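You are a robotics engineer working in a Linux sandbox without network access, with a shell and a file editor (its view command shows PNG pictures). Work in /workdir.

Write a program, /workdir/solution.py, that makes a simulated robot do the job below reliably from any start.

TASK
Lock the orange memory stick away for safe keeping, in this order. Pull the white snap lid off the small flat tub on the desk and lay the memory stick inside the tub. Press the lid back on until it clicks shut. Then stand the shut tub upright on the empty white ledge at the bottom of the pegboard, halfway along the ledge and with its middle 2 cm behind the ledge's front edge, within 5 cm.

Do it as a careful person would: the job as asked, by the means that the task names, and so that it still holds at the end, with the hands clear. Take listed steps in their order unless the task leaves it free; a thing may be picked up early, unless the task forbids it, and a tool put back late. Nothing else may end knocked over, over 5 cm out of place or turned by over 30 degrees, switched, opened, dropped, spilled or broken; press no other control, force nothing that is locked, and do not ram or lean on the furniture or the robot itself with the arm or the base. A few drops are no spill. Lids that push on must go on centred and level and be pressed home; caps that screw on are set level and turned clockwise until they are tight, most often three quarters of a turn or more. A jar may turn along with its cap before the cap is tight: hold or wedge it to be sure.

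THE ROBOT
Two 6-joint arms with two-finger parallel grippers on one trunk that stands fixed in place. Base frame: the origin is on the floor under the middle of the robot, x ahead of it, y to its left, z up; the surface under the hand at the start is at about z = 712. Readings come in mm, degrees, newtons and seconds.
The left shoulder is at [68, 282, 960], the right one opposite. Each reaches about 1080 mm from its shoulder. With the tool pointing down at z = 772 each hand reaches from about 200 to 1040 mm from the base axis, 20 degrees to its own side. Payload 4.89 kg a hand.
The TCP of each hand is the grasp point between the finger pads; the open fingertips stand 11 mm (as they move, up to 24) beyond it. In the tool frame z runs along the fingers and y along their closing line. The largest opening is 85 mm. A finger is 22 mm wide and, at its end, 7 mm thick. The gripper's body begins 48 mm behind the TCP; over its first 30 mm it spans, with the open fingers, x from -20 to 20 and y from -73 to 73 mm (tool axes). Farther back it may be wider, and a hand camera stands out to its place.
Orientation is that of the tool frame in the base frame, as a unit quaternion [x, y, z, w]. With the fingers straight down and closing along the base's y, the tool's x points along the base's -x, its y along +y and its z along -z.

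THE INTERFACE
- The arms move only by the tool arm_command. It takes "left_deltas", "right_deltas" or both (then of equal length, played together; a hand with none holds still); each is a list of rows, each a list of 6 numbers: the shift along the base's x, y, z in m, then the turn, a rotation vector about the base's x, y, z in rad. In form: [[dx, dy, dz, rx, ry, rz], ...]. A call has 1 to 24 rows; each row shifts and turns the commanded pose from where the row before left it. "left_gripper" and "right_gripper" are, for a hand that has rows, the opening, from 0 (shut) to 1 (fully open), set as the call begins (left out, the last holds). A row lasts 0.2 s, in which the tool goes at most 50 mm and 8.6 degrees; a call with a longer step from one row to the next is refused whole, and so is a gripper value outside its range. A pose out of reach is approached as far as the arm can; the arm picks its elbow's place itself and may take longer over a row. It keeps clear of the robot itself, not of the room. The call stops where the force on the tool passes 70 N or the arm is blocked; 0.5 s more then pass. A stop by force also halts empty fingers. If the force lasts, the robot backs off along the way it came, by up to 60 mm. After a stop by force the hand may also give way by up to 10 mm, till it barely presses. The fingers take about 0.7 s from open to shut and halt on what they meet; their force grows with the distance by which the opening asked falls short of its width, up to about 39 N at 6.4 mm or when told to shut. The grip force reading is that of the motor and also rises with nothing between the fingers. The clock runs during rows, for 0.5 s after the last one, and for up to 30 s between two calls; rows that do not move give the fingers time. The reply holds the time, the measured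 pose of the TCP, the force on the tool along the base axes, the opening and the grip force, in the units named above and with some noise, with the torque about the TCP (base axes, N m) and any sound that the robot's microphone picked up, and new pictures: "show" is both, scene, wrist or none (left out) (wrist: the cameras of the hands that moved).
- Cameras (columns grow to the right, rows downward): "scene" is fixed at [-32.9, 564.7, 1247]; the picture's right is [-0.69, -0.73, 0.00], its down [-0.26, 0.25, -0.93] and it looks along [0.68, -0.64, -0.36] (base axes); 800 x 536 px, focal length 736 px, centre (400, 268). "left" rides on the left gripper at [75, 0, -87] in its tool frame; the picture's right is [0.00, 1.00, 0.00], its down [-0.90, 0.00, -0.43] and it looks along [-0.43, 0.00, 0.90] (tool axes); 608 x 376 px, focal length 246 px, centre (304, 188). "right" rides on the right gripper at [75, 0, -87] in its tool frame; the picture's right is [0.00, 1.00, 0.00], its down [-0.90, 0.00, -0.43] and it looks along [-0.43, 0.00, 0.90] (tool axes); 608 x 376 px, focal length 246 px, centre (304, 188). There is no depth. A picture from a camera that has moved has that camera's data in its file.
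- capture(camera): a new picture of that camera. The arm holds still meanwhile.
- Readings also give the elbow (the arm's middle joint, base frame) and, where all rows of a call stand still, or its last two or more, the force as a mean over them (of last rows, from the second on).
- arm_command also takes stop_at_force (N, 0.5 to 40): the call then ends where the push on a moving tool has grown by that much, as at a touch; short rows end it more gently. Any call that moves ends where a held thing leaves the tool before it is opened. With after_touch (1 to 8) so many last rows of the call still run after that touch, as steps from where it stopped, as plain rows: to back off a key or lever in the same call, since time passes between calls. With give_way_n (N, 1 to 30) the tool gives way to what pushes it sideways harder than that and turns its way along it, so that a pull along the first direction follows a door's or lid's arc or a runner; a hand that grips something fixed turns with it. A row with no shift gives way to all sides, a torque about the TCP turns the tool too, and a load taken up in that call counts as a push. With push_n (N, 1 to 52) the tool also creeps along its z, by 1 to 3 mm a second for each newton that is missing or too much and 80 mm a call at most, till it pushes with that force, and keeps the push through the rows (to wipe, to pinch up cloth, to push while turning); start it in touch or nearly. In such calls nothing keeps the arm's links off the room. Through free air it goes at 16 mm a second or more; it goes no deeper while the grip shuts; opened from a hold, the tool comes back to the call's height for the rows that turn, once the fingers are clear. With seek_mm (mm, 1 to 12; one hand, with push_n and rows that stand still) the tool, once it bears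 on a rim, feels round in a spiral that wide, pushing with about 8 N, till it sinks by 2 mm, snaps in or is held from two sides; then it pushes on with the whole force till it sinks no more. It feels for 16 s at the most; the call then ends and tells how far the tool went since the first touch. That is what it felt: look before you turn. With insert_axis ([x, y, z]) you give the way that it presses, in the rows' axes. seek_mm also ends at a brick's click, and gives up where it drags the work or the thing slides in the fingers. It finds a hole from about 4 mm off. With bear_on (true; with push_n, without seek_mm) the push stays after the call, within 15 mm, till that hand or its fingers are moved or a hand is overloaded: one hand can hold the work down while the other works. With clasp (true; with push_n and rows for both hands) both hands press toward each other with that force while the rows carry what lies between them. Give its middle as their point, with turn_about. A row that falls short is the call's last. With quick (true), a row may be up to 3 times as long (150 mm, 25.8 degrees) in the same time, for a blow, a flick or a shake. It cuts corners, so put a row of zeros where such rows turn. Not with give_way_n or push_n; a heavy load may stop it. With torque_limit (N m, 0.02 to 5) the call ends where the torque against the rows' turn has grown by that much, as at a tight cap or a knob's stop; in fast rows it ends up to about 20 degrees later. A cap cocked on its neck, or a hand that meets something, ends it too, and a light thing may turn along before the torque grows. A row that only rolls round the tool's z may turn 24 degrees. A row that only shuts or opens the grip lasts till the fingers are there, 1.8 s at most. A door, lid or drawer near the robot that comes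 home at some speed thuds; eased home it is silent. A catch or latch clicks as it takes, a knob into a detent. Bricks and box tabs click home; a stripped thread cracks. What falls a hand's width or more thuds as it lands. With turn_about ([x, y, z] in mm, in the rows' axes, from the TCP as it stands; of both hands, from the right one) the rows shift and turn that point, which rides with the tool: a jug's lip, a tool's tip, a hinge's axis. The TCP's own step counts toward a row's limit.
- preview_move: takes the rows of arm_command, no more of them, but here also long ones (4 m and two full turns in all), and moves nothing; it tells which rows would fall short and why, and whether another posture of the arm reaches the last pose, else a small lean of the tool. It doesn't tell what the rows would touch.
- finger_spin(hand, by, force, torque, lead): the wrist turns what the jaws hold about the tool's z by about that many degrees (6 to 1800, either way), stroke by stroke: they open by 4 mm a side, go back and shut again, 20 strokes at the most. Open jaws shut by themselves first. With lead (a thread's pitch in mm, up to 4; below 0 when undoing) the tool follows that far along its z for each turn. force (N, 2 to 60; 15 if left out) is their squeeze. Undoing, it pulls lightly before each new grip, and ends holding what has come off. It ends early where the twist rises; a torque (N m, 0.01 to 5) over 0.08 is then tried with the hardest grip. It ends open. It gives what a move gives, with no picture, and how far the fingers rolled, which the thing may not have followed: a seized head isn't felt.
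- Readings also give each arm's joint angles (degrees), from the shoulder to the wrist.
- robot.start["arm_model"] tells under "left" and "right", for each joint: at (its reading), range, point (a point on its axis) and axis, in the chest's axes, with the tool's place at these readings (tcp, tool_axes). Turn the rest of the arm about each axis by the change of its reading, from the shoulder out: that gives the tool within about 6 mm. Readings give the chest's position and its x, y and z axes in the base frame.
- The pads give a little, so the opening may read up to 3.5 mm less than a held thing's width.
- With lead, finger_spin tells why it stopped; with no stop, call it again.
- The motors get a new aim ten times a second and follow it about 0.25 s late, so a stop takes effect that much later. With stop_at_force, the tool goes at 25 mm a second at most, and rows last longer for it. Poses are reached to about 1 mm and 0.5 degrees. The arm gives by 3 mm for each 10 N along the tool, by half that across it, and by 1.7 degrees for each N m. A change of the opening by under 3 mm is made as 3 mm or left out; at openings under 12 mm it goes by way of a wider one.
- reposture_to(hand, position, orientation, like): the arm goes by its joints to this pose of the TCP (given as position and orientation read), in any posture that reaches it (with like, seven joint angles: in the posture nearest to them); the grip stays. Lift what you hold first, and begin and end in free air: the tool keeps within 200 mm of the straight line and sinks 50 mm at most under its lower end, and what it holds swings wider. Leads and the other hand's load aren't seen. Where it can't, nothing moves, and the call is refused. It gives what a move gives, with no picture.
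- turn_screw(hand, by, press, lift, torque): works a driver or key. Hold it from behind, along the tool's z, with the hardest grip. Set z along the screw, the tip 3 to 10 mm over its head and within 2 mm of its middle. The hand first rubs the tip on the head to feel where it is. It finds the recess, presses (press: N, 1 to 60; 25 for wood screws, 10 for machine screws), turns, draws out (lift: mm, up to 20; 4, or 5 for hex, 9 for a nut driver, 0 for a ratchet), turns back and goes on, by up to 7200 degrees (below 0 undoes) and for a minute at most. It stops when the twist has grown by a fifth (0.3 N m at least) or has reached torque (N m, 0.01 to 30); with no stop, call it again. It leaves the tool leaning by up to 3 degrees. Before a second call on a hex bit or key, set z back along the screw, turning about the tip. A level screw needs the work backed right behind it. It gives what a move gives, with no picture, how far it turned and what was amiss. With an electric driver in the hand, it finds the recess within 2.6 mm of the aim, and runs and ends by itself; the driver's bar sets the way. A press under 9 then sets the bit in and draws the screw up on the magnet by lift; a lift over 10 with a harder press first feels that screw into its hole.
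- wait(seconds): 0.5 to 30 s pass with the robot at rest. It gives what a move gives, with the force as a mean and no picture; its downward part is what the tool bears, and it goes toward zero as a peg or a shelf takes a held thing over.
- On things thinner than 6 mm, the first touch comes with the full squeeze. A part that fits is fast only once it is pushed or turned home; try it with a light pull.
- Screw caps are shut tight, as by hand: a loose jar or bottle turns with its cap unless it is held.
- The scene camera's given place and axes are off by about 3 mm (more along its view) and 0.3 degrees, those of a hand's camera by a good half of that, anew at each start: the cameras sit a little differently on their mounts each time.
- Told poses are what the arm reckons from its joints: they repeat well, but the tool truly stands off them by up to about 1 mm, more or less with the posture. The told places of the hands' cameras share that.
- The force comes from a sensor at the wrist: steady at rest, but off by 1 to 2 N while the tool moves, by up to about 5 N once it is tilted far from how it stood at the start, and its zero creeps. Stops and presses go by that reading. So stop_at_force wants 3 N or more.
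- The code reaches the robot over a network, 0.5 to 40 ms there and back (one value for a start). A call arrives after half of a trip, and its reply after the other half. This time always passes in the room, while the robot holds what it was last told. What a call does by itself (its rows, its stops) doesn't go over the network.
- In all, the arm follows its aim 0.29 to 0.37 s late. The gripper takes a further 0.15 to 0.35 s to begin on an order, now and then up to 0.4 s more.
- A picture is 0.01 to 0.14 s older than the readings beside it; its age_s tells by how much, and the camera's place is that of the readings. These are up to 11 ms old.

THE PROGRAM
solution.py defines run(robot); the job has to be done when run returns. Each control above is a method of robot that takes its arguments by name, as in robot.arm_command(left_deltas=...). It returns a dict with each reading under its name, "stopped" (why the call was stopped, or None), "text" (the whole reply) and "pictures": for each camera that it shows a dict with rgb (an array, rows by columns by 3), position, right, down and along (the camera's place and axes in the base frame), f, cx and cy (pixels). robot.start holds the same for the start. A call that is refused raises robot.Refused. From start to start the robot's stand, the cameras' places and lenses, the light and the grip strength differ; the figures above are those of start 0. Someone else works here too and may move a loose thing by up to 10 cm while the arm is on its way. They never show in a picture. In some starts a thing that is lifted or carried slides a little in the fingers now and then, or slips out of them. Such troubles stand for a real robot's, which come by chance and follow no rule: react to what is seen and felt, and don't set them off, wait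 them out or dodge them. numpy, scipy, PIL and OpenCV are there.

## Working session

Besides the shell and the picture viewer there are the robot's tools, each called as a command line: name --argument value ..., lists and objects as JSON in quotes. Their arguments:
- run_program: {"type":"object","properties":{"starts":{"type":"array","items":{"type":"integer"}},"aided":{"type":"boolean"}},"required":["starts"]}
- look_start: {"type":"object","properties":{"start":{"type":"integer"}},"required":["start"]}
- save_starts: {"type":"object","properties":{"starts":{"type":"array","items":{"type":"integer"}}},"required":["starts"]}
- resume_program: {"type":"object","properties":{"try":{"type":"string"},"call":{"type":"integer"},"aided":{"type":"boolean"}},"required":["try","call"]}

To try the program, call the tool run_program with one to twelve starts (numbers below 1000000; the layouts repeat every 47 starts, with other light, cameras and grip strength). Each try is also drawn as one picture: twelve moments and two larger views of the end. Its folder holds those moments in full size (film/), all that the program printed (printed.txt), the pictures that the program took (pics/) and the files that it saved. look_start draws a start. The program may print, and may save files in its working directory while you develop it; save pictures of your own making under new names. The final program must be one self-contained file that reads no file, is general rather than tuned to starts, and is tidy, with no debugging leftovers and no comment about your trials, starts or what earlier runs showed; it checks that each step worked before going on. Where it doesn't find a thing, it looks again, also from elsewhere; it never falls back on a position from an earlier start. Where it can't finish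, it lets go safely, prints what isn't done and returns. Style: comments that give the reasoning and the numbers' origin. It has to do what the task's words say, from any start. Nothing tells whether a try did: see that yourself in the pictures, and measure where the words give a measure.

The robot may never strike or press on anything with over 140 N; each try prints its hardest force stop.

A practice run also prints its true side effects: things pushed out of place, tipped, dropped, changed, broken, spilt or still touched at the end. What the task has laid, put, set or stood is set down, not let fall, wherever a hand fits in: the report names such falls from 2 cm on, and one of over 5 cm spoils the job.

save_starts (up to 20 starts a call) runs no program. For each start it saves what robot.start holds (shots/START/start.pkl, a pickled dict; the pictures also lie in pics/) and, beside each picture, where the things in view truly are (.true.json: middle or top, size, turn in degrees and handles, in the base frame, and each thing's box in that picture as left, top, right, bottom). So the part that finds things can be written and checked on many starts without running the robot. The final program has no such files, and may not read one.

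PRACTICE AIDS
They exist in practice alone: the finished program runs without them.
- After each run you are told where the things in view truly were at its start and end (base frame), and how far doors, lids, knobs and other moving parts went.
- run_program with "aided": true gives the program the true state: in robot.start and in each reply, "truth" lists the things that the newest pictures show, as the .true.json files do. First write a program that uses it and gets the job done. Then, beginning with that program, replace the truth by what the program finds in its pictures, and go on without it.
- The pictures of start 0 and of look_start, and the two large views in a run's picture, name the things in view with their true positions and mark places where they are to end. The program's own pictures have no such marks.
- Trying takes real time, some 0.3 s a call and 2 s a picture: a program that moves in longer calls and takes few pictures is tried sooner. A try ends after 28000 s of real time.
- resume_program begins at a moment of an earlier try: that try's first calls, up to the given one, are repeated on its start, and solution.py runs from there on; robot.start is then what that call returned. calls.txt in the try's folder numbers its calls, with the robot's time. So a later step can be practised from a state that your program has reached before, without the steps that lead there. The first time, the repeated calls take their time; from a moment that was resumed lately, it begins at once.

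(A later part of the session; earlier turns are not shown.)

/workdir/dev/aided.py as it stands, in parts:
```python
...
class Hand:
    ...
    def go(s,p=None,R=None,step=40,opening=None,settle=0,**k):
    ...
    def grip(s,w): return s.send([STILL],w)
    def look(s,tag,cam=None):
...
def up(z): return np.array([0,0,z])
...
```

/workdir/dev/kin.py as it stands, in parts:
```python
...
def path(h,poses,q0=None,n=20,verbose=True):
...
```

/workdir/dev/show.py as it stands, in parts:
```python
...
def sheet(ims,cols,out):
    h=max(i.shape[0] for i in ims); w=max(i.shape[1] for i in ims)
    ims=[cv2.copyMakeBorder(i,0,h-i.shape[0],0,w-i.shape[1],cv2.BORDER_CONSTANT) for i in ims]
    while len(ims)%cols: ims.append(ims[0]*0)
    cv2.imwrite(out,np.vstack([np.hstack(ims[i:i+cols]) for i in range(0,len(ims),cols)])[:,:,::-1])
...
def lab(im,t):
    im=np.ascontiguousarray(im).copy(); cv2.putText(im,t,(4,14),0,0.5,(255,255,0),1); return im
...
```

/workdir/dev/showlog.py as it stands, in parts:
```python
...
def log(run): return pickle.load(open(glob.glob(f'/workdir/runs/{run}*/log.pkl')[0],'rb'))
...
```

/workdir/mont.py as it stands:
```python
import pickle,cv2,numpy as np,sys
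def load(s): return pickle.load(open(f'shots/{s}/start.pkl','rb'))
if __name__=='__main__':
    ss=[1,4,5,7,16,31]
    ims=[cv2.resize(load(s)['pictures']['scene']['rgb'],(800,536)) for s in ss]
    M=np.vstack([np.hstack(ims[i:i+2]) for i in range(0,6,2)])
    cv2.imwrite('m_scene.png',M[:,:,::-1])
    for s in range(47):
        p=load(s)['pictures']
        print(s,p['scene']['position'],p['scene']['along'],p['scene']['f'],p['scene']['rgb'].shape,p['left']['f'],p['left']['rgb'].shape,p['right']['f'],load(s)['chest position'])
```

```bash
cd /workdir; f(){ grep -E "$2" runs/012_start$1/printed.txt | sed -E 's/ +/ /g; s/\[ /[/g' | cut -c1-150; }; for s in 2 17 19; do echo == $s; f $s "^(shut |pre |gripped|tilted2|popped|pivot|setdown|open|stick|filled|lid|  pull|   STOP|   heard)" | head -24; done
```

```text
== 2
shut t15.6 l [549.8 50. 807.2] w 85.1 tub [550, 50, 724] -90/0 stick [480, -128, 716] 0/90 lid [550, 50, 743] -90/0
pre t18.4 l [549.7 50.2 757.6] w 85.1 tub [550, 50, 724] -90/0 stick [480, -128, 716] 0/90 lid [550, 50, 743] -90/0
gripped t20.2 l [549.6 50.2 757.8] w 62.0 tub [550, 50, 724] -90/0 stick [480, -128, 716] 0/90 lid [550, 50, 743] -90/0
tilted2 t26.8 l [549.6 73.8 796.4] w 62.0 tub [550, 56, 768] -90/32 stick [480, -128, 716] 0/90 lid [550, 66, 784] -90/32
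 heard 34.6 pop
 pull 2 -6.561428676830206 62.0 60.1
popped t35.8 l [549.8 90.2 823. ] w 62.0 tub [550, 56, 768] -90/32 stick [480, -128, 716] 0/90 lid [550, 83, 811] -90/32
lidcarry t40.8 l [664.9 90.8 761.2] w 62.0 tub [550, 56, 768] -90/32 stick [480, -128, 716] 0/90 lid [665, 90, 747] -90/0
pivot t45.4 r [550.3 15.4 732.3] w 60.1 tub [550, 41, 728] -90/5 stick [480, -128, 716] 0/90 lid [665, 91, 747] -90/0
setdown t47.0 r [550.4 15.4 731.8] w 76.9 tub [550, 40, 724] -90/0 stick [480, -128, 716] 0/90 lid [665, 90, 747] -90/0
lid down at [665.7 89.7 732.9]
lidlaid t52.7 l [663.9 90.3 807.3] w 85.1 tub [550, 40, 724] -90/0 stick [480, -128, 716] 0/90 lid [666, 90, 718] -90/0
open t59.3 r [549.8 40.3 807.1] w 85.1 tub [550, 40, 724] -90/0 stick [480, -128, 716] 0/90 lid [666, 90, 718] -90/0
stick t61.3 r [479.5 -127.8 807.6] w 45.2 tub [550, 40, 724] -90/0 stick [480, -128, 716] 0/90 lid [666, 90, 718] -90/0
stickpre t64.7 r [480.7 -128.5 737.9] w 45.2 tub [550, 40, 724] -90/0 stick [517, -175, 716] 4/90 lid [666, 90, 718] -90/0
stickgrip t66.7 r [480.7 -128.5 738. ] w 0.0 tub [550, 40, 724] -90/0 stick [517, -175, 716] 4/90 lid [666, 90, 718] -90/0
stickup t68.3 r [479.5 -127.7 807.1] w 0.0 tub [550, 40, 724] -90/0 stick [517, -175, 716] 4/90 lid [666, 90, 718] -90/0
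opencarry t70.3 r [550. 39.4 806.3] w 0.0 tub [550, 40, 724] -90/0 stick [517, -175, 716] 4/90 lid [666, 90, 718] -90/0
stick down at [550.3 40. 739.2]
stickin t73.1 r [550.3 40. 739.2] w 0.0 tub [550, 40, 724] -90/0 stick [517, -175, 716] 4/90 lid [666, 90, 718] -90/0
filled t78.1 r [549.8 39.4 806.5] w 85.1 tub [548, 39, 724] -90/0 stick [517, -175, 716] 4/90 lid [666, 90, 718] -90/0
lid t85.3 l [666.9 91. 806.9] w 85.1 tub [548, 39, 724] -90/0 stick [517, -175, 716] 4/90 lid [666, 90, 718] -90/0
lidpre t88.9 l [665.4 90.3 732.8] w 85.1 tub [548, 39, 724] -90/0 stick [517, -175, 716] 4/90 lid [666, 90, 718] -90/0
lidgrip t90.8 l [665.4 90.3 732.9] w 62.0 tub [548, 39, 724] -90/0 stick [517, -175, 716] 4/90 lid [666, 90, 719] -90/0
== 17
shut t15.8 l [550.1 49.9 806.5] w 85.0 tub [550, 50, 724] -90/0 stick [480, -129, 716] 0/90 lid [550, 50, 743] -90/0
pre t18.6 l [549. 50.1 758. ] w 85.0 tub [550, 50, 724] -90/0 stick [480, -129, 716] 0/90 lid [550, 50, 743] -90/0
gripped t20.4 l [549. 50.2 758.4] w 62.0 tub [549, 50, 724] -90/0 stick [480, -129, 716] 0/90 lid [549, 50, 743] -90/0
tilted2 t27.2 l [549.8 74.4 796.4] w 62.0 tub [549, 56, 768] -90/32 stick [480, -129, 716] 0/90 lid [549, 67, 784] -90/32
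 heard 35.3 pop
 pull 2 -7.430655816217631 62.0 60.1
popped t36.5 l [549.9 91. 822.2] w 62.0 tub [550, 57, 767] -90/32 stick [480, -129, 716] 0/90 lid [550, 83, 810] -90/32
lidcarry t41.6 l [665.3 89.9 761.3] w 62.0 tub [550, 57, 767] -90/32 stick [480, -129, 716] 0/90 lid [665, 89, 746] -90/0
pivot t46.4 r [550.4 16. 735.1] w 60.1 tub [551, 41, 729] -90/5 stick [480, -129, 716] 0/90 lid [665, 89, 747] -90/0
setdown t48.5 r [550.5 16. 735.1] w 76.4 tub [551, 40, 724] -90/0 stick [480, -129, 716] 0/90 lid [665, 89, 747] -90/0
lid down at [665.3 90. 733.3]
lidlaid t54.3 l [664.7 90.3 807.6] w 85.0 tub [551, 40, 724] -90/0 stick [480, -129, 716] 0/90 lid [665, 90, 718] -90/0
open t60.8 r [550.8 40.7 806.7] w 85.0 tub [551, 40, 724] -90/0 stick [480, -129, 716] 0/90 lid [665, 90, 718] -90/0
stick t62.8 r [479.5 -129.2 807.6] w 45.2 tub [551, 40, 724] -90/0 stick [480, -129, 716] 0/90 lid [665, 90, 718] -90/0
stickpre t66.2 r [480.4 -129.1 738.3] w 45.2 tub [551, 40, 724] -90/0 stick [480, -129, 716] 0/90 lid [665, 90, 718] -90/0
stickgrip t68.3 r [480.4 -129.1 738.3] w 17.9 tub [551, 40, 724] -90/0 stick [481, -129, 717] 0/90 lid [665, 90, 718] -90/0
stickup t70.0 r [480. -129.2 807. ] w 17.9 tub [551, 40, 724] -90/0 stick [480, -129, 785] 0/90 lid [665, 90, 718] -90/0
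opencarry t72.0 r [550.9 40.2 806.8] w 17.9 tub [551, 40, 724] -90/0 stick [551, 40, 785] 0/90 lid [665, 90, 718] -90/0
stick down at [550.8 39.9 742.3]
stickin t74.8 r [550.8 39.9 742.3] w 17.9 tub [551, 40, 724] -90/0 stick [551, 40, 721] 0/90 lid [665, 90, 718] -90/0
filled t79.9 r [551.2 40. 806.8] w 85.0 tub [549, 40, 724] -90/0 stick [599, 64, 721] -20/90 lid [665, 90, 718] -90/0
lid t87.4 l [664.9 90.3 807.2] w 85.0 tub [549, 40, 724] -90/0 stick [599, 64, 721] -20/90 lid [665, 90, 718] -90/0
lidpre t91.0 l [665.9 89.8 740.8] w 85.4 tub [549, 40, 724] -90/0 stick [599, 64, 721] -96/90 lid [665, 90, 718] -90/0
lidgrip t94.1 l [667.4 89.8 749.5] w 0.0 tub [549, 40, 724] -90/0 stick [618, 52, 716] 1/90 lid [685, 89, 718] -90/0
== 19
shut t16.6 l [550.1 -0.3 806.7] w 85.2 tub [550, 0, 724] -90/0 stick [480, -179, 716] 0/90 lid [550, 0, 743] -90/0
pre t19.4 l [550.3 -0.4 758.2] w 85.2 tub [550, 0, 724] -90/0 stick [480, -179, 716] 0/90 lid [550, 0, 743] -90/0
gripped t21.6 l [550.3 -0.4 758.3] w 61.9 tub [550, 0, 724] -90/0 stick [480, -179, 716] 0/90 lid [550, 0, 743] -90/0
tilted2 t28.2 l [550. 24.7 795.6] w 61.9 tub [550, 7, 767] -90/32 stick [480, -179, 716] 0/90 lid [550, 17, 783] -90/32
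 heard 36.7 pop
 pull 2 -6.82629967225516 61.9 60.0
popped t38.0 l [549.7 40.6 821.9] w 61.9 tub [550, 7, 766] -90/32 stick [480, -179, 716] 0/90 lid [550, 33, 809] -90/32
lidcarry t43.5 l [665.1 40.1 762.1] w 61.9 tub [550, 6, 766] -90/32 stick [480, -179, 716] 0/90 lid [665, 41, 743] -90/0
pivot t48.7 r [550.3 -34.7 732.2] w 60.0 tub [550, -10, 727] -90/3 stick [480, -179, 716] 0/90 lid [665, 41, 743] -90/0
setdown t50.6 r [550.3 -34.8 732. ] w 76.0 tub [550, -11, 724] -90/0 stick [480, -179, 716] 0/90 lid [665, 41, 743] -90/0
lid down at [665.2 40.2 737.5]
lidlaid t56.6 l [665.3 40.1 807.6] w 84.8 tub [550, -11, 724] -90/0 stick [480, -179, 716] 0/90 lid [665, 41, 718] -90/0
open t63.5 r [550.1 -11.5 807.1] w 84.8 tub [550, -11, 724] -90/0 stick [480, -179, 716] 0/90 lid [665, 41, 718] -90/0
stick t65.6 r [480.1 -179.4 807.1] w 44.9 tub [550, -11, 724] -90/0 stick [480, -179, 716] 0/90 lid [665, 41, 718] -90/0
stickpre t69.0 r [480. -179. 738.6] w 44.9 tub [550, -11, 724] -90/0 stick [480, -179, 716] 0/90 lid [665, 41, 718] -90/0
stickgrip t71.2 r [479.9 -179.1 738.6] w 18.0 tub [550, -11, 724] -90/0 stick [479, -179, 717] 0/90 lid [665, 41, 718] -90/0
stickup t72.9 r [480.1 -179.4 806.4] w 18.0 tub [550, -11, 724] -90/0 stick [479, -179, 785] 0/90 lid [665, 41, 718] -90/0
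opencarry t75.0 r [550.2 -10.2 807.4] w 18.0 tub [550, -11, 724] -90/0 stick [550, -10, 785] 0/90 lid [665, 41, 718] -90/0
stick down at [550.1 -11. 742.7]
stickin t77.9 r [550.1 -11. 742.7] w 18.0 tub [550, -11, 724] -90/0 stick [550, -11, 721] 0/90 lid [665, 41, 718] -90/0
filled t83.0 r [550. -11. 806.9] w 85.2 tub [572, -11, 724] -93/0 stick [572, -21, 720] 31/90 lid [665, 41, 718] -90/0
lid t90.5 l [665.2 42. 807. ] w 84.8 tub [572, -11, 724] -93/0 stick [572, -21, 720] 31/90 lid [665, 41, 718] -90/0
lidpre t94.2 l [665.6 41.1 733.5] w 84.8 tub [572, -11, 724] -93/0 stick [572, -21, 720] 31/90 lid [665, 41, 718] -90/0
lidgrip t96.4 l [665.5 41.1 733.6] w 61.9 tub [572, -11, 724] -93/0 stick [572, -21, 720] 31/90 lid [666, 41, 719] -90/0
```

```bash
cd /workdir; for s in 3 4 8 16 22 28 41; do echo == $s; grep -E "^(  pull|pivot|stickin|filled|   STOP|stick down)" runs/012_start$s/printed.txt | sed -E 's/ +/ /g; s/\[ /[/g; s/ lid \[.*//' | cut -c1-130; done
```

```text
== 3
 pull 3 -8.130096062990471 61.9 60.0
pivot t48.6 r [550.5 66.3 733.3] w 60.0 tub [550, 91, 728] -90/4 stick [480, -78, 716] 0/90
stick down at [551.3 90.3 742.2]
stickin t76.3 r [551.3 90.3 742.2] w 18.0 tub [551, 90, 724] -90/0 stick [551, 90, 721] 0/90
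filled t81.0 r [551.1 90.2 806.7] w 85.2 tub [549, 91, 724] -93/0 stick [562, 100, 725] -114/90
== 4
 pull 3 -8.172454149452468 62.0 60.1
pivot t49.8 r [549.4 -34.3 732.7] w 60.1 tub [550, -9, 729] -90/5 stick [480, -179, 716] 0/90
stick down at [550.6 -10.4 742.3]
stickin t78.9 r [550.6 -10.4 742.3] w 18.2 tub [550, -10, 724] -90/0 stick [550, -10, 721] 0/90
filled t83.9 r [549.7 -9.8 807.1] w 85.1 tub [550, -9, 724] -89/0 stick [551, 3, 725] -119/90
== 8
 pull 2 -6.911193118562452 62.0 60.0
pivot t47.9 r [549.4 14.9 733.5] w 60.0 tub [549, 40, 727] -90/3 stick [480, -129, 716] 0/90
stick down at [548.8 39. 742.6]
stickin t75.7 r [548.8 39. 742.6] w 18.0 tub [549, 39, 724] -90/0 stick [549, 40, 721] 0/90
filled t80.5 r [548.8 38.5 806.8] w 85.2 tub [547, 39, 724] -90/0 stick [562, 45, 725] -109/90
== 16
 pull 2 -7.006543131447769 62.1 60.0
pivot t46.3 r [550.5 -34.5 733.2] w 60.0 tub [551, -10, 729] -90/5 stick [480, -179, 716] 0/90
stick down at [550.8 -11. 743. ]
stickin t74.5 r [550.8 -11. 743. ] w 17.9 tub [551, -11, 724] -90/0 stick [551, -11, 721] 0/90
filled t79.3 r [551.1 -11.2 806.5] w 84.9 tub [553, -10, 724] -90/0 stick [552, -10, 720] -19/90
== 22
 pull 2 -7.897215224141139 62.0 60.0
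pivot t49.1 r [550.3 -33.8 732. ] w 60.0 tub [550, -3, 733] -90/10 stick [480, -179, 716] 0/90
stick down at [550.5 -5.5 742.4]
stickin t78.2 r [550.5 -5.5 742.4] w 18.0 tub [550, -5, 724] -90/0 stick [551, -4, 721] 0/90
filled t83.6 r [549.7 -4.2 806.7] w 84.8 tub [545, -3, 724] -90/0 stick [555, 14, 720] 162/90
== 28
 pull 3 -7.91812835729719 62.0 60.0
pivot t47.4 r [550.3 14.6 732.3] w 60.0 tub [550, 39, 728] -90/4 stick [480, -129, 716] 0/90
stick down at [550.1 38.4 742.8]
stickin t74.5 r [550.1 38.4 742.8] w 18.0 tub [550, 39, 724] -90/0 stick [550, 39, 721] 0/90
filled t79.1 r [550.1 39.4 807.6] w 85.2 tub [551, 42, 724] -90/0 stick [556, 29, 720] -146/90
 STOP 126.5 left stopped in row 7 (left hand): the held thing left the tool; the commanded pose is now the measured one
== 41
 pull 3 -9.179566661570504 62.0 60.1
pivot t47.9 r [550.6 15.5 732.5] w 60.1 tub [551, 40, 728] -90/4 stick [480, -129, 716] 0/90
stick down at [550.5 39.7 742.6]
stickin t75.8 r [550.5 39.7 742.6] w 17.9 tub [551, 40, 724] -90/0 stick [551, 40, 721] 0/90
filled t80.7 r [551.2 40. 807.2] w 85.2 tub [551, 40, 724] -90/0 stick [543, 57, 725] 117/90
 STOP 128.1 left stopped in row 7 (left hand): the held thing left the tool; the commanded pose is now the measured one
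```

```bash
cd /workdir; ls; ls dev; ls runs | tail -30; cat dev/aided.py
```

```text
dev
m_scene.png
mont.py
pics
runs
shots
solution.py
start0
summ.py
v.png
aided.py
base.py
e1.py
e2.py
e3.py
e4.py
e5.py
e6.py
kin.py
mont.py
show.py
showlog.py
004_start0
005_start0
006_start0
007_start0
008_start0
009_start0
010_start1
011_start0
012_start16
012_start17
012_start19
012_start2
012_start22
012_start28
012_start3
012_start4
012_start41
012_start8
import math, pickle, numpy; numpy.set_printoptions(suppress=True)
import numpy as np, cv2
from scipy.spatial.transform import Rotation as Rot
STILL=[0.]*6; DESK=712.
def turn(axis,deg): return Rot.from_euler(axis,deg,degrees=True).as_matrix()
def aim(h,tilt=0.): return turn('z',h)@np.diag([1.,-1,-1])@turn('y',tilt)
def fold(a,lo): return lo+(a-lo)%180
LOG=[]; KNOWN={}
class Hand:
    def __init__(s,robot,name,st): s.robot,s.name,s.st=robot,name,st
    pos=property(lambda s:np.array(s.st[0][s.name+'_position']))
    rot=property(lambda s:Rot.from_quat(s.st[0][s.name+'_orientation']).as_matrix())
    force=property(lambda s:np.array(s.st[0][s.name+'_wrist_force']))
    width=property(lambda s:s.st[0][s.name+'_width'])
    def send(s,rows,opening=None,**k):
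        if opening is not None: k[s.name+'_gripper']=opening/85
        r=s.st[0]=s.robot.arm_command(**{s.name+'_deltas':[list(map(float,x)) for x in rows]},**k)
        if r['stopped'] and 'as much as was asked' not in r['stopped']: print('   STOP',r['t'],s.name,r['stopped'])
        if r.get('heard'): print('   heard',r['t'],r['heard'])
        return r
    def go(s,p=None,R=None,step=40,opening=None,settle=0,**k):
        d=np.zeros(3) if p is None else np.asarray(p,float)-s.pos
        w=np.zeros(3) if R is None else Rot.from_matrix(R@s.rot.T).as_rotvec()
        n=max(1,math.ceil(np.linalg.norm(d)/step),math.ceil(np.degrees(np.linalg.norm(w))/7.5))
        rows=[np.r_[d/1000,w]/n]*n+[STILL]*settle
        for i in range(0,len(rows),24):
            r=s.send(rows[i:i+24],opening,**k)
            if r['stopped']: break
        return r
    def grip(s,w): return s.send([STILL],w)
    def look(s,tag,cam=None):
        cam=cam or s.name
        r=s.robot.capture(camera=cam); t=r['truth']; t=t['things'] if isinstance(t,dict) else t
        t={x['name'].split()[-1]:x for x in t if x['name'] in('flat clear tub','flat tub lid','memory stick','big pegboard ledge')}
        for n,x in t.items():
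            if n=='ledge': continue
        KNOWN.update(t)
        print('%-10s t%.1f'%(tag,s.st[0]['t']),s.name[0],np.round(s.pos,1),'w',s.width,' '.join('%s %s %d/%d'%(n,[int(v) for v in x['centre']],x['yaw'],x['tilt']) for n,x in t.items() if n!='ledge'))
        LOG.append(dict(r['pictures'][cam],tag=tag,cam=cam,pos=s.pos,rot=s.rot,width=s.width,truth=t))
def where(n):
    x=KNOWN[n]; return np.array([*x['centre'][:2],DESK]), x['yaw']+(90 if n=='stick' else 0)
def up(z): return np.array([0,0,z])
def hover(h,n,tag,z=95,opening=85,tilt=0):
    for i in range(3):
        c,a=where(n); a=fold(a,45)
        h.go(c+up(z),aim(a,tilt),opening=opening,settle=2); h.look(tag)
        if np.linalg.norm(where(n)[0]-c)<2: break
    return c,a
def run(robot):
    try: job(robot)
    finally: pickle.dump(LOG,open('log.pkl','wb'))
def job(robot):
    st=[robot.start]; L=Hand(robot,'left',st); R=Hand(robot,'right',st)
    R.go([450,-400,1000],aim(120))
    L.go([560,200,1100],aim(135),opening=0,settle=1); L.look('wall')
    A=aim(45,25)
    for y in (200,100,10):
        L.go(np.array([800,y,1200])-A@[75,0,-87],A,settle=2); L.look('survey')
    L.go([550,100,1000],aim(90),opening=85,settle=1); L.look('over')
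    c,a=hover(L,'tub','shut')
    L.go(c+up(45.5),settle=1,stop_at_force=6); L.look('pre'); L.grip(0); L.look('gripped')
    L.go(c+up(70),step=15)
    T=turn('x',-32); O=c+up(45); u=T[:,1]; n=T[:,2]
    L.go(O+45.5*n,T@aim(90),step=15,settle=1); L.look('tilted')
    H=aim(90,58)
    R.go(O-130*u+11*n+up(30),H); R.go(O-85*u+11*n,H); L.look('tilted2')
    R.go(O-28*u+10.5*n,H,stop_at_force=6); R.grip(0); R.look('held')
    pk=0
    for i in range(15):
        r=L.send([np.r_[n*0.002,0,0,0],STILL]); pk=min(pk,L.force@n)
        if r.get('heard') or r['stopped']: break
    print('  pull',i,pk,L.width,R.width)
    L.go(L.pos+25*n,step=10); L.look('popped'); 
    spot=c+[115,40,0]
    L.go(c+[0,100,100],aim(90),step=20); L.go(spot+up(100),aim(90),step=20); L.go(spot+up(50),aim(90),step=20,settle=1); L.look('lidcarry')
    R.look('held2')
    # pivot
    E=R.pos+T@[0,81.5,-10.5]; p=R.pos; p[2]-=E[2]-DESK; R.go(p,step=10); E[2]=DESK
    for ang in (20,10,7):
        R.go(E+turn('x',-ang)@[0,-81.5,10.5],H,step=5); 0 and print('      pivot',ang,R.pos,R.force,R.width)
    R.look('pivot'); R.grip(76); R.look('setdown')
    R.go(R.pos+[0,-45,50]); 
    L.go(spot+up(27),step=15); L.go(spot+up(12),stop_at_force=3); print('lid down at',L.pos); L.grip(76); L.go(spot+up(95),opening=85,settle=1); L.look('lidlaid')
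    L.go([450,420,950],aim(90))
    R.go(R.pos+up(50),aim(90)); 
    ct,at=hover(R,'tub','open')
    c,a=hover(R,'stick','stick',opening=45)
    R.go(c+up(26.5),stop_at_force=6); R.look('stickpre'); R.grip(0); R.look('stickgrip')
    R.go(c+up(95),step=20,settle=1); R.look('stickup')
    ct,at=hover(R,'tub','opencarry',opening=None)
    R.go(ct+up(45),step=20); R.go(ct+up(20),stop_at_force=3); print('stick down at',R.pos); R.look('stickin'); R.grip(28); R.go(ct+up(95),step=20); R.go(opening=85,settle=3); R.look('filled')
    R.go([450,-400,950],aim(90))
    L.go(spot+up(150),aim(90))
    c,a=hover(L,'lid','lid')
    L.go(c+up(20.5),stop_at_force=6); L.look('lidpre'); L.grip(0); L.look('lidgrip'); L.go(c+up(85),step=20,settle=1); L.look('lidup')
    for att in range(3):
        ct,at=where('tub'); at=fold(at,45); x=aim(at)[:,0]
        for k in (-110,-40):
            L.go(ct+k*x+up(85),aim(at),step=25,settle=2); L.look('tubview')
        ct,at=where('tub'); at=fold(at,45)
        L.go(ct+up(60),aim(at),step=25,settle=2); L.look('above')
        tgt=L.pos+where('tub')[0]-where('lid')[0]
        L.go([*tgt[:2],DESK+52],aim(at),settle=1); F0=L.force
        for i in range(20):
            F=L.force-F0; e=(tgt-L.pos)*0.8+0.1*F; e[2]=-2
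            r=L.send([np.r_[e/1000,0,0,0],STILL]); 0 and print('      press',np.round(L.pos-[*tgt[:2],DESK],1),np.round(L.force-F0,1))
            if r.get('heard') or L.force[2]-F0[2]>42: break
        print('  press',i,np.round(L.pos-[*tgt[:2],DESK],1),np.round(L.force-F0,1))
        if r.get('heard'): break
        L.go(L.pos+up(45),step=15)
    L.go(L.pos+up(L.force[2]/2+0.5)); L.grip(76); L.go(ct+up(95)); c,a=hover(L,'tub','shut2')
    G=aim(a,-25); L.go(c+up(29)-45*G[:,2],G,settle=1); L.look('carrypre'); L.go(c+up(29),G,stop_at_force=6); L.grip(0); L.look('carrygrip')
    L.go(c+up(70),step=15,settle=1); L.look('carryup')
    le=np.array(KNOWN['ledge']['top']); g=le+[-22.5,0,0]; B=turn('y',-7); G=B@aim(90,-25)
    L.go([780,g[1],800],G,step=30); L.go([780,g[1],990],step=30,settle=1); L.look('carryhi')
    L.go(g+B@up(29)+up(20),G,step=20); L.go(g+B@up(29)+up(-8),stop_at_force=3); print('ledge touch',L.pos,L.force); L.look('ledgetouch'); L.look('s','scene')
    L.grip(70); L.look('released'); L.go(L.pos-45*G[:,2],stop_at_force=6)
    P=turn('y',-20)@aim(90,0); tip=lambda x,z: np.array([x,g[1],z])-24*P[:,2]
    L.go(tip(845,990),P,opening=0); L.go(tip(845,935),P,settle=1); L.look('prepush')
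    L.go(tip(884,935),P,stop_at_force=5); print('pushed',L.pos,L.force); L.look('pushed')
    L.go(tip(860,935),P); L.go(tip(860,975),P); L.go(tip(910,975),P); L.go(tip(910,945),P,stop_at_force=3); print('top',L.pos+24*L.rot[:,2])
    L.go(tip(900,990),P)
    L.go(np.array([830,g[1],1150])-A@[75,0,-87],A,settle=2); L.look('final')
```

```bash
cd /workdir; cat dev/show.py dev/showlog.py dev/mont.py dev/kin.py; nproc; free -g; python3 -c "import cv2, scipy, numpy; print(cv2.__version__, scipy.__version__, numpy.__version__)"
```

```text
import pickle,cv2,numpy as np,sys
def sheet(ims,cols,out):
    h=max(i.shape[0] for i in ims); w=max(i.shape[1] for i in ims)
    ims=[cv2.copyMakeBorder(i,0,h-i.shape[0],0,w-i.shape[1],cv2.BORDER_CONSTANT) for i in ims]
    while len(ims)%cols: ims.append(ims[0]*0)
    cv2.imwrite(out,np.vstack([np.hstack(ims[i:i+cols]) for i in range(0,len(ims),cols)])[:,:,::-1])
def proj(p,P):
    d=np.asarray(P,float)-p['position']; z=d@p['along']
    return np.stack([p['cx']+p['f']*(d@p['right'])/z,p['cy']+p['f']*(d@p['down'])/z],-1)
def crop(p,P,w,h,k):
    u,v=proj(p,P); M=np.array([[k,0,w/2-k*u],[0,k,h/2-k*v]])
    return cv2.warpAffine(p['rgb'],M,(w,h),flags=cv2.INTER_CUBIC)
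def lab(im,t):
    im=np.ascontiguousarray(im).copy(); cv2.putText(im,t,(4,14),0,0.5,(255,255,0),1); return im
if __name__=='__main__':
    import glob
    d=pickle.load(open(glob.glob(sys.argv[1]+'/**/shots.pkl',recursive=True)[0],'rb'))
    names=sys.argv[2:] or list(d)
    sheet([lab(d[n]['rgb'],n) for n in names],2,'/workdir/v.png')
def ortho(p,O,U,V,us,vs,k,g=20,gamma=1.0):
    uu,vv=np.meshgrid(np.arange(us[0],us[1],1/k),np.arange(vs[0],vs[1],1/k))
    P=np.array(O)+uu[...,None]*np.array(U)+vv[...,None]*np.array(V)
    m=proj(p,P).astype(np.float32)
    im=cv2.remap(p['rgb'],m[...,0],m[...,1],cv2.INTER_CUBIC)
    im=(255*(im/255.)**gamma).astype(np.uint8)
    if g:
      ov=im.copy()
      for u in range(us[0],us[1],g):
        cv2.line(ov,(int((u-us[0])*k),0),(int((u-us[0])*k),9999),(0,255,0),1)
      for v in range(vs[0],vs[1],g):
        cv2.line(ov,(0,int((v-vs[0])*k)),(9999,int((v-vs[0])*k)),(0,255,0),1)
      im=cv2.addWeighted(im,0.65,ov,0.35,0)
      for u in range(us[0],us[1],g): cv2.putText(im,str(u),(int((u-us[0])*k)+1,12),0,0.35,(255,0,0))
      for v in range(vs[0],vs[1],g): cv2.putText(im,str(v),(0,int((v-vs[0])*k)+12),0,0.35,(255,0,0))
    return im
import sys; sys.path.insert(0,'/workdir/dev')
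from show import *
import glob
def log(run): return pickle.load(open(glob.glob(f'/workdir/runs/{run}*/log.pkl')[0],'rb'))
if __name__=='__main__':
    L=log(sys.argv[1]); sel=sys.argv[2:]
    ims=[lab(cv2.resize(e['rgb'],(456,282),interpolation=cv2.INTER_AREA),'%d %s'%(i,e['tag'])) for i,e in enumerate(L) if e['tag'] in sel or str(i) in sel]
    sheet(ims,3,'/workdir/v.png')
import pickle,cv2,numpy as np,sys
def load(s): return pickle.load(open(f'/workdir/shots/{s}/start.pkl','rb'))
if __name__=='__main__':
    ss=[1,4,5,7,16,31]
    ims=[cv2.resize(load(s)['pictures']['scene']['rgb'],(800,536)) for s in ss]
    M=np.vstack([np.hstack(ims[i:i+2]) for i in range(0,6,2)])
    cv2.imwrite('m_scene.png',M[:,:,::-1])
    for s in range(47):
        p=load(s)['pictures']
        print(s,p['scene']['position'],p['scene']['along'],p['scene']['f'],p['scene']['rgb'].shape,p['left']['f'],p['left']['rgb'].shape,p['right']['f'],load(s)['chest position'])
import numpy as np,pickle
from scipy.spatial.transform import Rotation as Rot
AM=pickle.load(open('/workdir/shots/0/start.pkl','rb'))['arm_model']
def fk(h,q):
    m=AM[h]; R=np.eye(3); t=np.zeros(3); pts=[]; axs=[]
    for i in range(7):
        p=np.array(m['point'][i]); a=np.array(m['axis'][i])
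        pts.append(R@p+t+[0,0,960]); axs.append(R@a)
        if np.linalg.norm(a)==0: continue
        Ri=Rot.from_rotvec(a/np.linalg.norm(a)*np.radians(q[i]-m['at'][i])).as_matrix()
        t=R@(p-Ri@p)+t; R=R@Ri
    return R@np.array(m['tcp'])+t+[0,0,960], R@np.array(m['tool_axes']).T, np.array(pts), np.array(axs)
def ik(h,p,R,q0,it=60):
    q=np.array(q0,float)
    for _ in range(it):
        pp,RR,pts,axs=fk(h,q)
        e=np.r_[p-pp,300*Rot.from_matrix(R@RR.T).as_rotvec()]
        if np.linalg.norm(e)<0.05: break
        J=np.array([np.r_[np.cross(axs[i],pp-pts[i]),300*axs[i]] for i in range(7)]).T
        dq=J.T@np.linalg.solve(J@J.T+4*np.eye(6),e)
        dq*=min(1,0.3/np.abs(dq).max()); q+=np.degrees(dq)
    return q,np.linalg.norm(e)
def path(h,poses,q0=None,n=20,verbose=True):
    q=np.array(AM[h]['at'] if q0 is None else q0,float)
    for p,R in poses:
        p0,R0,_,_=fk(h,q); w=Rot.from_matrix(R@R0.T).as_rotvec(); mx=0; qs=[]
        for k in range(1,n+1):
            q,e=ik(h,p0+(np.array(p)-p0)*k/n,Rot.from_rotvec(w*k/n).as_matrix()@R0,q); mx=max(mx,e); qs.append(q)
        qs=np.array(qs)
        if verbose: print(h,np.round(p),'q',np.round(q).astype(int),'err %.1f'%mx,'q5 range %.0f %.0f'%(qs[:,5].min(),qs[:,5].max()),'w1',np.round(fk(h,q)[2][4]),'w2',np.round(fk(h,q)[2][5]))
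    return q
2
               total        used        free      shared  buff/cache   available
Mem:               3           0           3           0           0           3
Swap:              0           0           0
4.12.0 1.16.1 2.3.5
```

```bash
cd /workdir; ls runs/012_start3; cat runs/012_start3/printed.txt | cut -c1-200 | sed -n 18,40p; sed -n 55,85p runs/012_start3/calls.txt | cut -c1-220
```

```text
calls.txt
film
film.png
log.pkl
pics
printed.txt
solution.py
setdown    t50.3 r [550.6  65.9 733.4] w 75.6 tub [551, 90, 724] -90/0 stick [480, -78, 716] 0/90 lid [665, 143, 743] -90/0
lid down at [665.2 139.8 737.6]
lidlaid    t55.8 l [664.4 140.  807.7] w 84.7 tub [551, 90, 724] -90/0 stick [480, -78, 716] 0/90 lid [665, 142, 718] -90/0
open       t62.2 r [550.7  90.2 806.5] w 85.2 tub [551, 90, 724] -90/0 stick [480, -78, 716] 0/90 lid [665, 142, 718] -90/0
stick      t64.2 r [480.  -77.6 807.6] w 45.1 tub [551, 90, 724] -90/0 stick [480, -78, 716] 0/90 lid [665, 142, 718] -90/0
stickpre   t67.7 r [480.2 -77.9 738.6] w 45.1 tub [551, 90, 724] -90/0 stick [480, -78, 716] 0/90 lid [665, 142, 718] -90/0
stickgrip  t69.8 r [480.2 -77.9 738.6] w 18.0 tub [551, 90, 724] -90/0 stick [480, -79, 717] 0/90 lid [665, 142, 718] -90/0
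stickup    t71.4 r [480.2 -78.2 806.7] w 18.0 tub [551, 90, 724] -90/0 stick [480, -79, 785] 0/90 lid [665, 142, 718] -90/0
opencarry  t73.5 r [550.7  89.3 807.1] w 18.0 tub [551, 90, 724] -90/0 stick [551, 89, 785] 0/90 lid [665, 142, 718] -90/0
stick down at [551.3  90.3 742.2]
stickin    t76.3 r [551.3  90.3 742.2] w 18.0 tub [551, 90, 724] -90/0 stick [551, 90, 721] 0/90 lid [665, 142, 718] -90/0
filled     t81.0 r [551.1  90.2 806.7] w 85.2 tub [549, 91, 724] -93/0 stick [562, 100, 725] -114/90 lid [665, 142, 718] -90/0
lid        t88.9 l [665.1 142.4 806.7] w 84.7 tub [549, 91, 724] -93/0 stick [562, 100, 725] -114/90 lid [665, 142, 718] -90/0
lidpre     t92.5 l [665.2 142.1 732.4] w 84.7 tub [549, 91, 724] -93/0 stick [562, 100, 725] -114/90 lid [665, 142, 718] -90/0
lidgrip    t94.6 l [665.1 142.1 732.5] w 61.9 tub [549, 91, 724] -93/0 stick [562, 100, 725] -114/90 lid [665, 142, 719] -90/0
lidup      t96.3 l [665.3 142.2 797.6] w 61.9 tub [549, 91, 724] -93/0 stick [562, 100, 725] -114/90 lid [665, 142, 783] -90/0
tubview    t99.2 l [542.3 -18.8 796.3] w 61.9 tub [549, 91, 724] -93/0 stick [562, 100, 725] -114/90 lid [543, -19, 782] -93/1
tubview    t100.8 l [547.3  51.2 797. ] w 61.9 tub [549, 91, 724] -93/0 stick [562, 100, 725] -114/90 lid [547, 51, 783] -94/0
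above      t102.3 l [548.7  90.7 771.9] w 61.9 tub [549, 91, 724] -93/0 stick [562, 100, 725] -114/90 lid [549, 91, 758] -93/0
   heard 111.7 snap
  press 7 [ 0.1 -0.1 45.5] [-0.4 -0.9 22.2]
shut2      t116.3 l [549.1  90.6 807.5] w 84.7 tub [548, 91, 724] -92/0 stick [561, 100, 725] -112/90 lid [548, 91, 743] -93/0
carrypre   t117.9 l [550.4 109.3 781.5] w 84.7 tub [548, 91, 724] -92/0 stick [561, 100, 725] -112/90 lid [548, 91, 743] -93/0
55 64.2 s arm_command
56 64.2 s capture
57 67.7 s arm_command
58 67.7 s capture
59 69.8 s arm_command
60 69.8 s capture
61 71.4 s arm_command
62 71.4 s capture
63 73.5 s arm_command
64 73.5 s capture
65 74.7 s arm_command
66 76.3 s arm_command
67 76.3 s capture
68 77.5 s arm_command
69 79.0 s arm_command
70 81.0 s arm_command
71 81.0 s capture
72 84.7 s arm_command
73 87.5 s arm_command
74 88.9 s arm_command
75 88.9 s capture
76 92.5 s arm_command
77 92.5 s capture
78 94.6 s arm_command
79 94.6 s capture
80 96.3 s arm_command
81 96.3 s capture
82 99.2 s arm_command
83 99.2 s capture
84 100.8 s arm_command
85 100.8 s capture
```

```bash
cd /workdir; python3 - <<'E'
import sys; sys.path.insert(0,'dev')
from showlog import *
ims=[]
for r in ['012_start3','012_start4','012_start17']:
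    L=log(r)
    for e in L:
        if e['tag'] in('stickin','filled'):
            ims.append(lab(e['rgb'],r+' '+e['tag']))
sheet(ims,2,'v.png')
E
```

```text
(no output)
```

View /workdir/v.png

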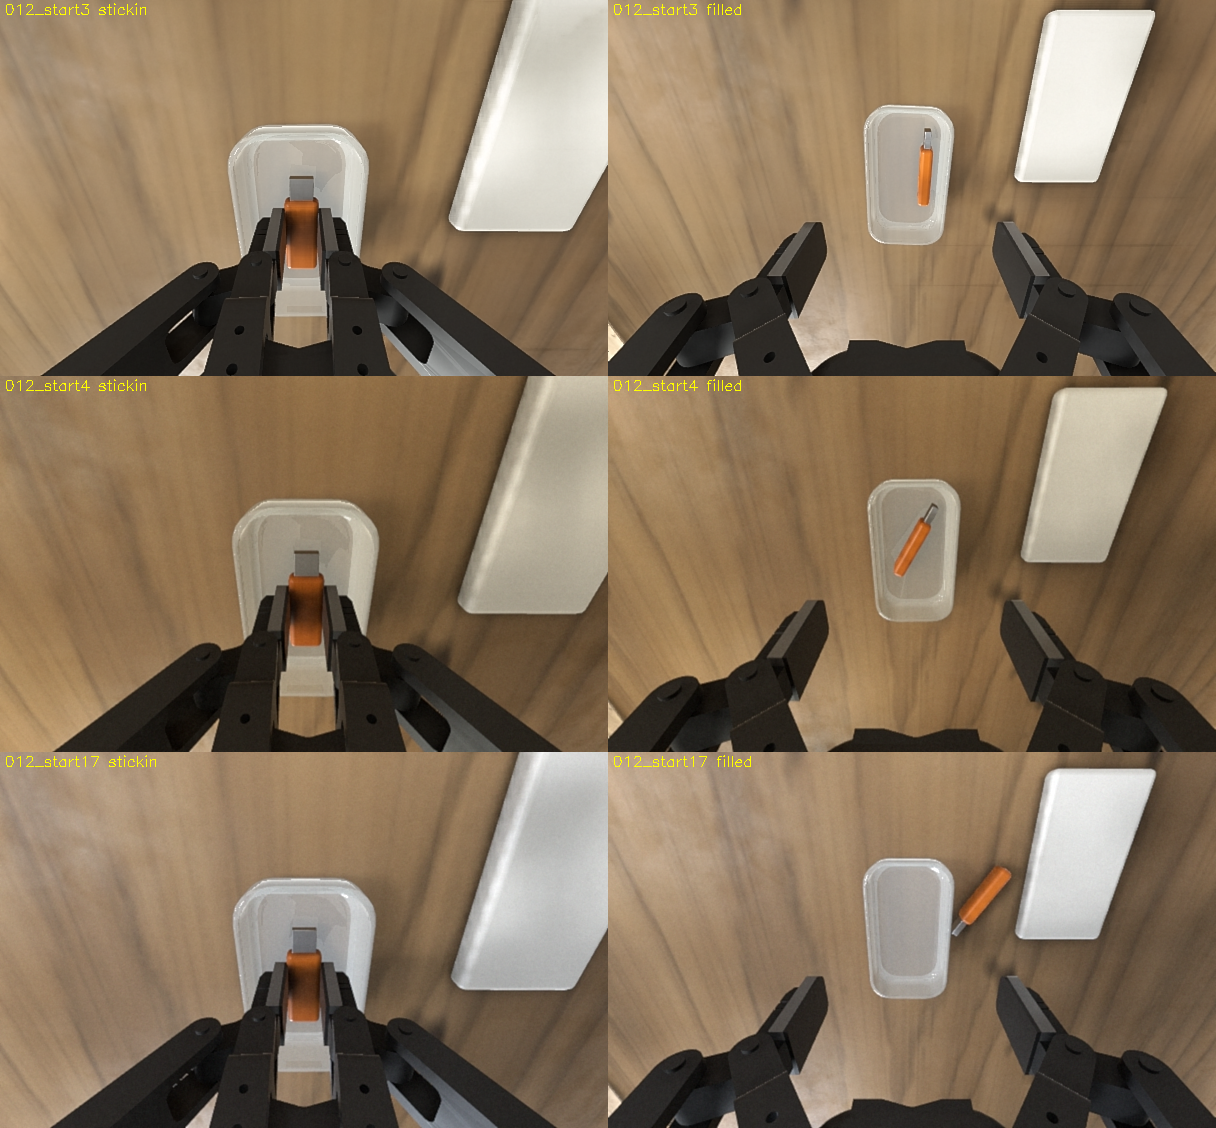

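```bash
cd /workdir; python3 - <<'E'
src=open('dev/aided.py').read()
head=src[:src.index('def job(robot):')]
open('dev/head.py','w').write(head)
open('solution.py','w').write(head+'''
def job(robot):
    st=[robot.start]; R=Hand(robot,'right',st)
    R.look('in'); R.grip(28); print(R.force, st[0]['right_grasp_force']); R.look('open28')
    for i in range(4):
        R.go(R.pos+up(8),settle=1); print(R.force); R.look('up%d'%i)
''')
E
```

```text
(no output)
```

resume_program --try "012_start3" --call 66 --aided true

```text
start 3: the program ran to its end; ended at 82 s after 11 calls; force stops 0; side effects: tub flat is still touched; picture: runs/013_start3/film.png
truly, at the start (base frame, mm): flat clear tub middle [550.0, 100.0, 724.0], turned -90.0 degrees; memory stick middle [480.0, -78.0, 716.0], turned 0.0 degrees; big pegboard ledge top [923.0, 153.0, 916.0], turned -90.0 degrees; felt pen middle [914.0, 410.0, 1254.0], turned 61.0 degrees
truly, at the end (base frame, mm): flat clear tub middle [551.0, 90.0, 756.0], turned -90.0 degrees; memory stick middle [551.0, 89.0, 752.0], turned 0.0 degrees; big pegboard ledge top [923.0, 153.0, 916.0], turned -90.0 degrees; flat tub lid middle [665.0, 142.0, 718.0], turned -90.0 degrees; spotted washi tape middle [420.0, 300.0, 719.0], turned -90.0 degrees
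in         t76.3 r [551.4  90.3 742.3] w 18.0 tub [551, 90, 724] -90/0 stick [551, 90, 721] 0/90 lid [665, 142, 718] -90/0
[0.  0.2 0. ] 0.1
open28     t77.5 r [551.3  90.3 742.2] w 26.9 tub [551, 90, 724] -90/0 stick [552, 90, 721] 0/90 lid [665, 142, 718] -90/0
[ 0.5  0.3 -1.4]
up0        t78.6 r [551.2  90.2 750.3] w 26.9 tub [551, 90, 732] -90/0 stick [552, 90, 728] 0/90 lid [665, 142, 718] -90/0
[ 0.   0.1 -1.2]
up1        t79.7 r [551.   90.2 758. ] w 26.9 tub [551, 90, 740] -90/0 stick [552, 90, 736] 0/90 lid [665, 142, 718] -90/0
[-0.3  0.1 -1.2]
up2        t80.7 r [551.1  90.  766.4] w 26.9 tub [551, 90, 748] -90/0 stick [552, 90, 745] 0/90 lid [665, 142, 718] -90/0
[ 0.1  0.5 -1.3]
up3        t81.8 r [551.1  89.9 774.1] w 26.9 tub [551, 90, 756] -90/0 stick [551, 89, 752] 0/90 lid [665, 142, 718] -90/0
```

```bash
cd /workdir; sed -i 's/R.grip(28)/R.grip(22)/' solution.py
```

```text
(no output)
```

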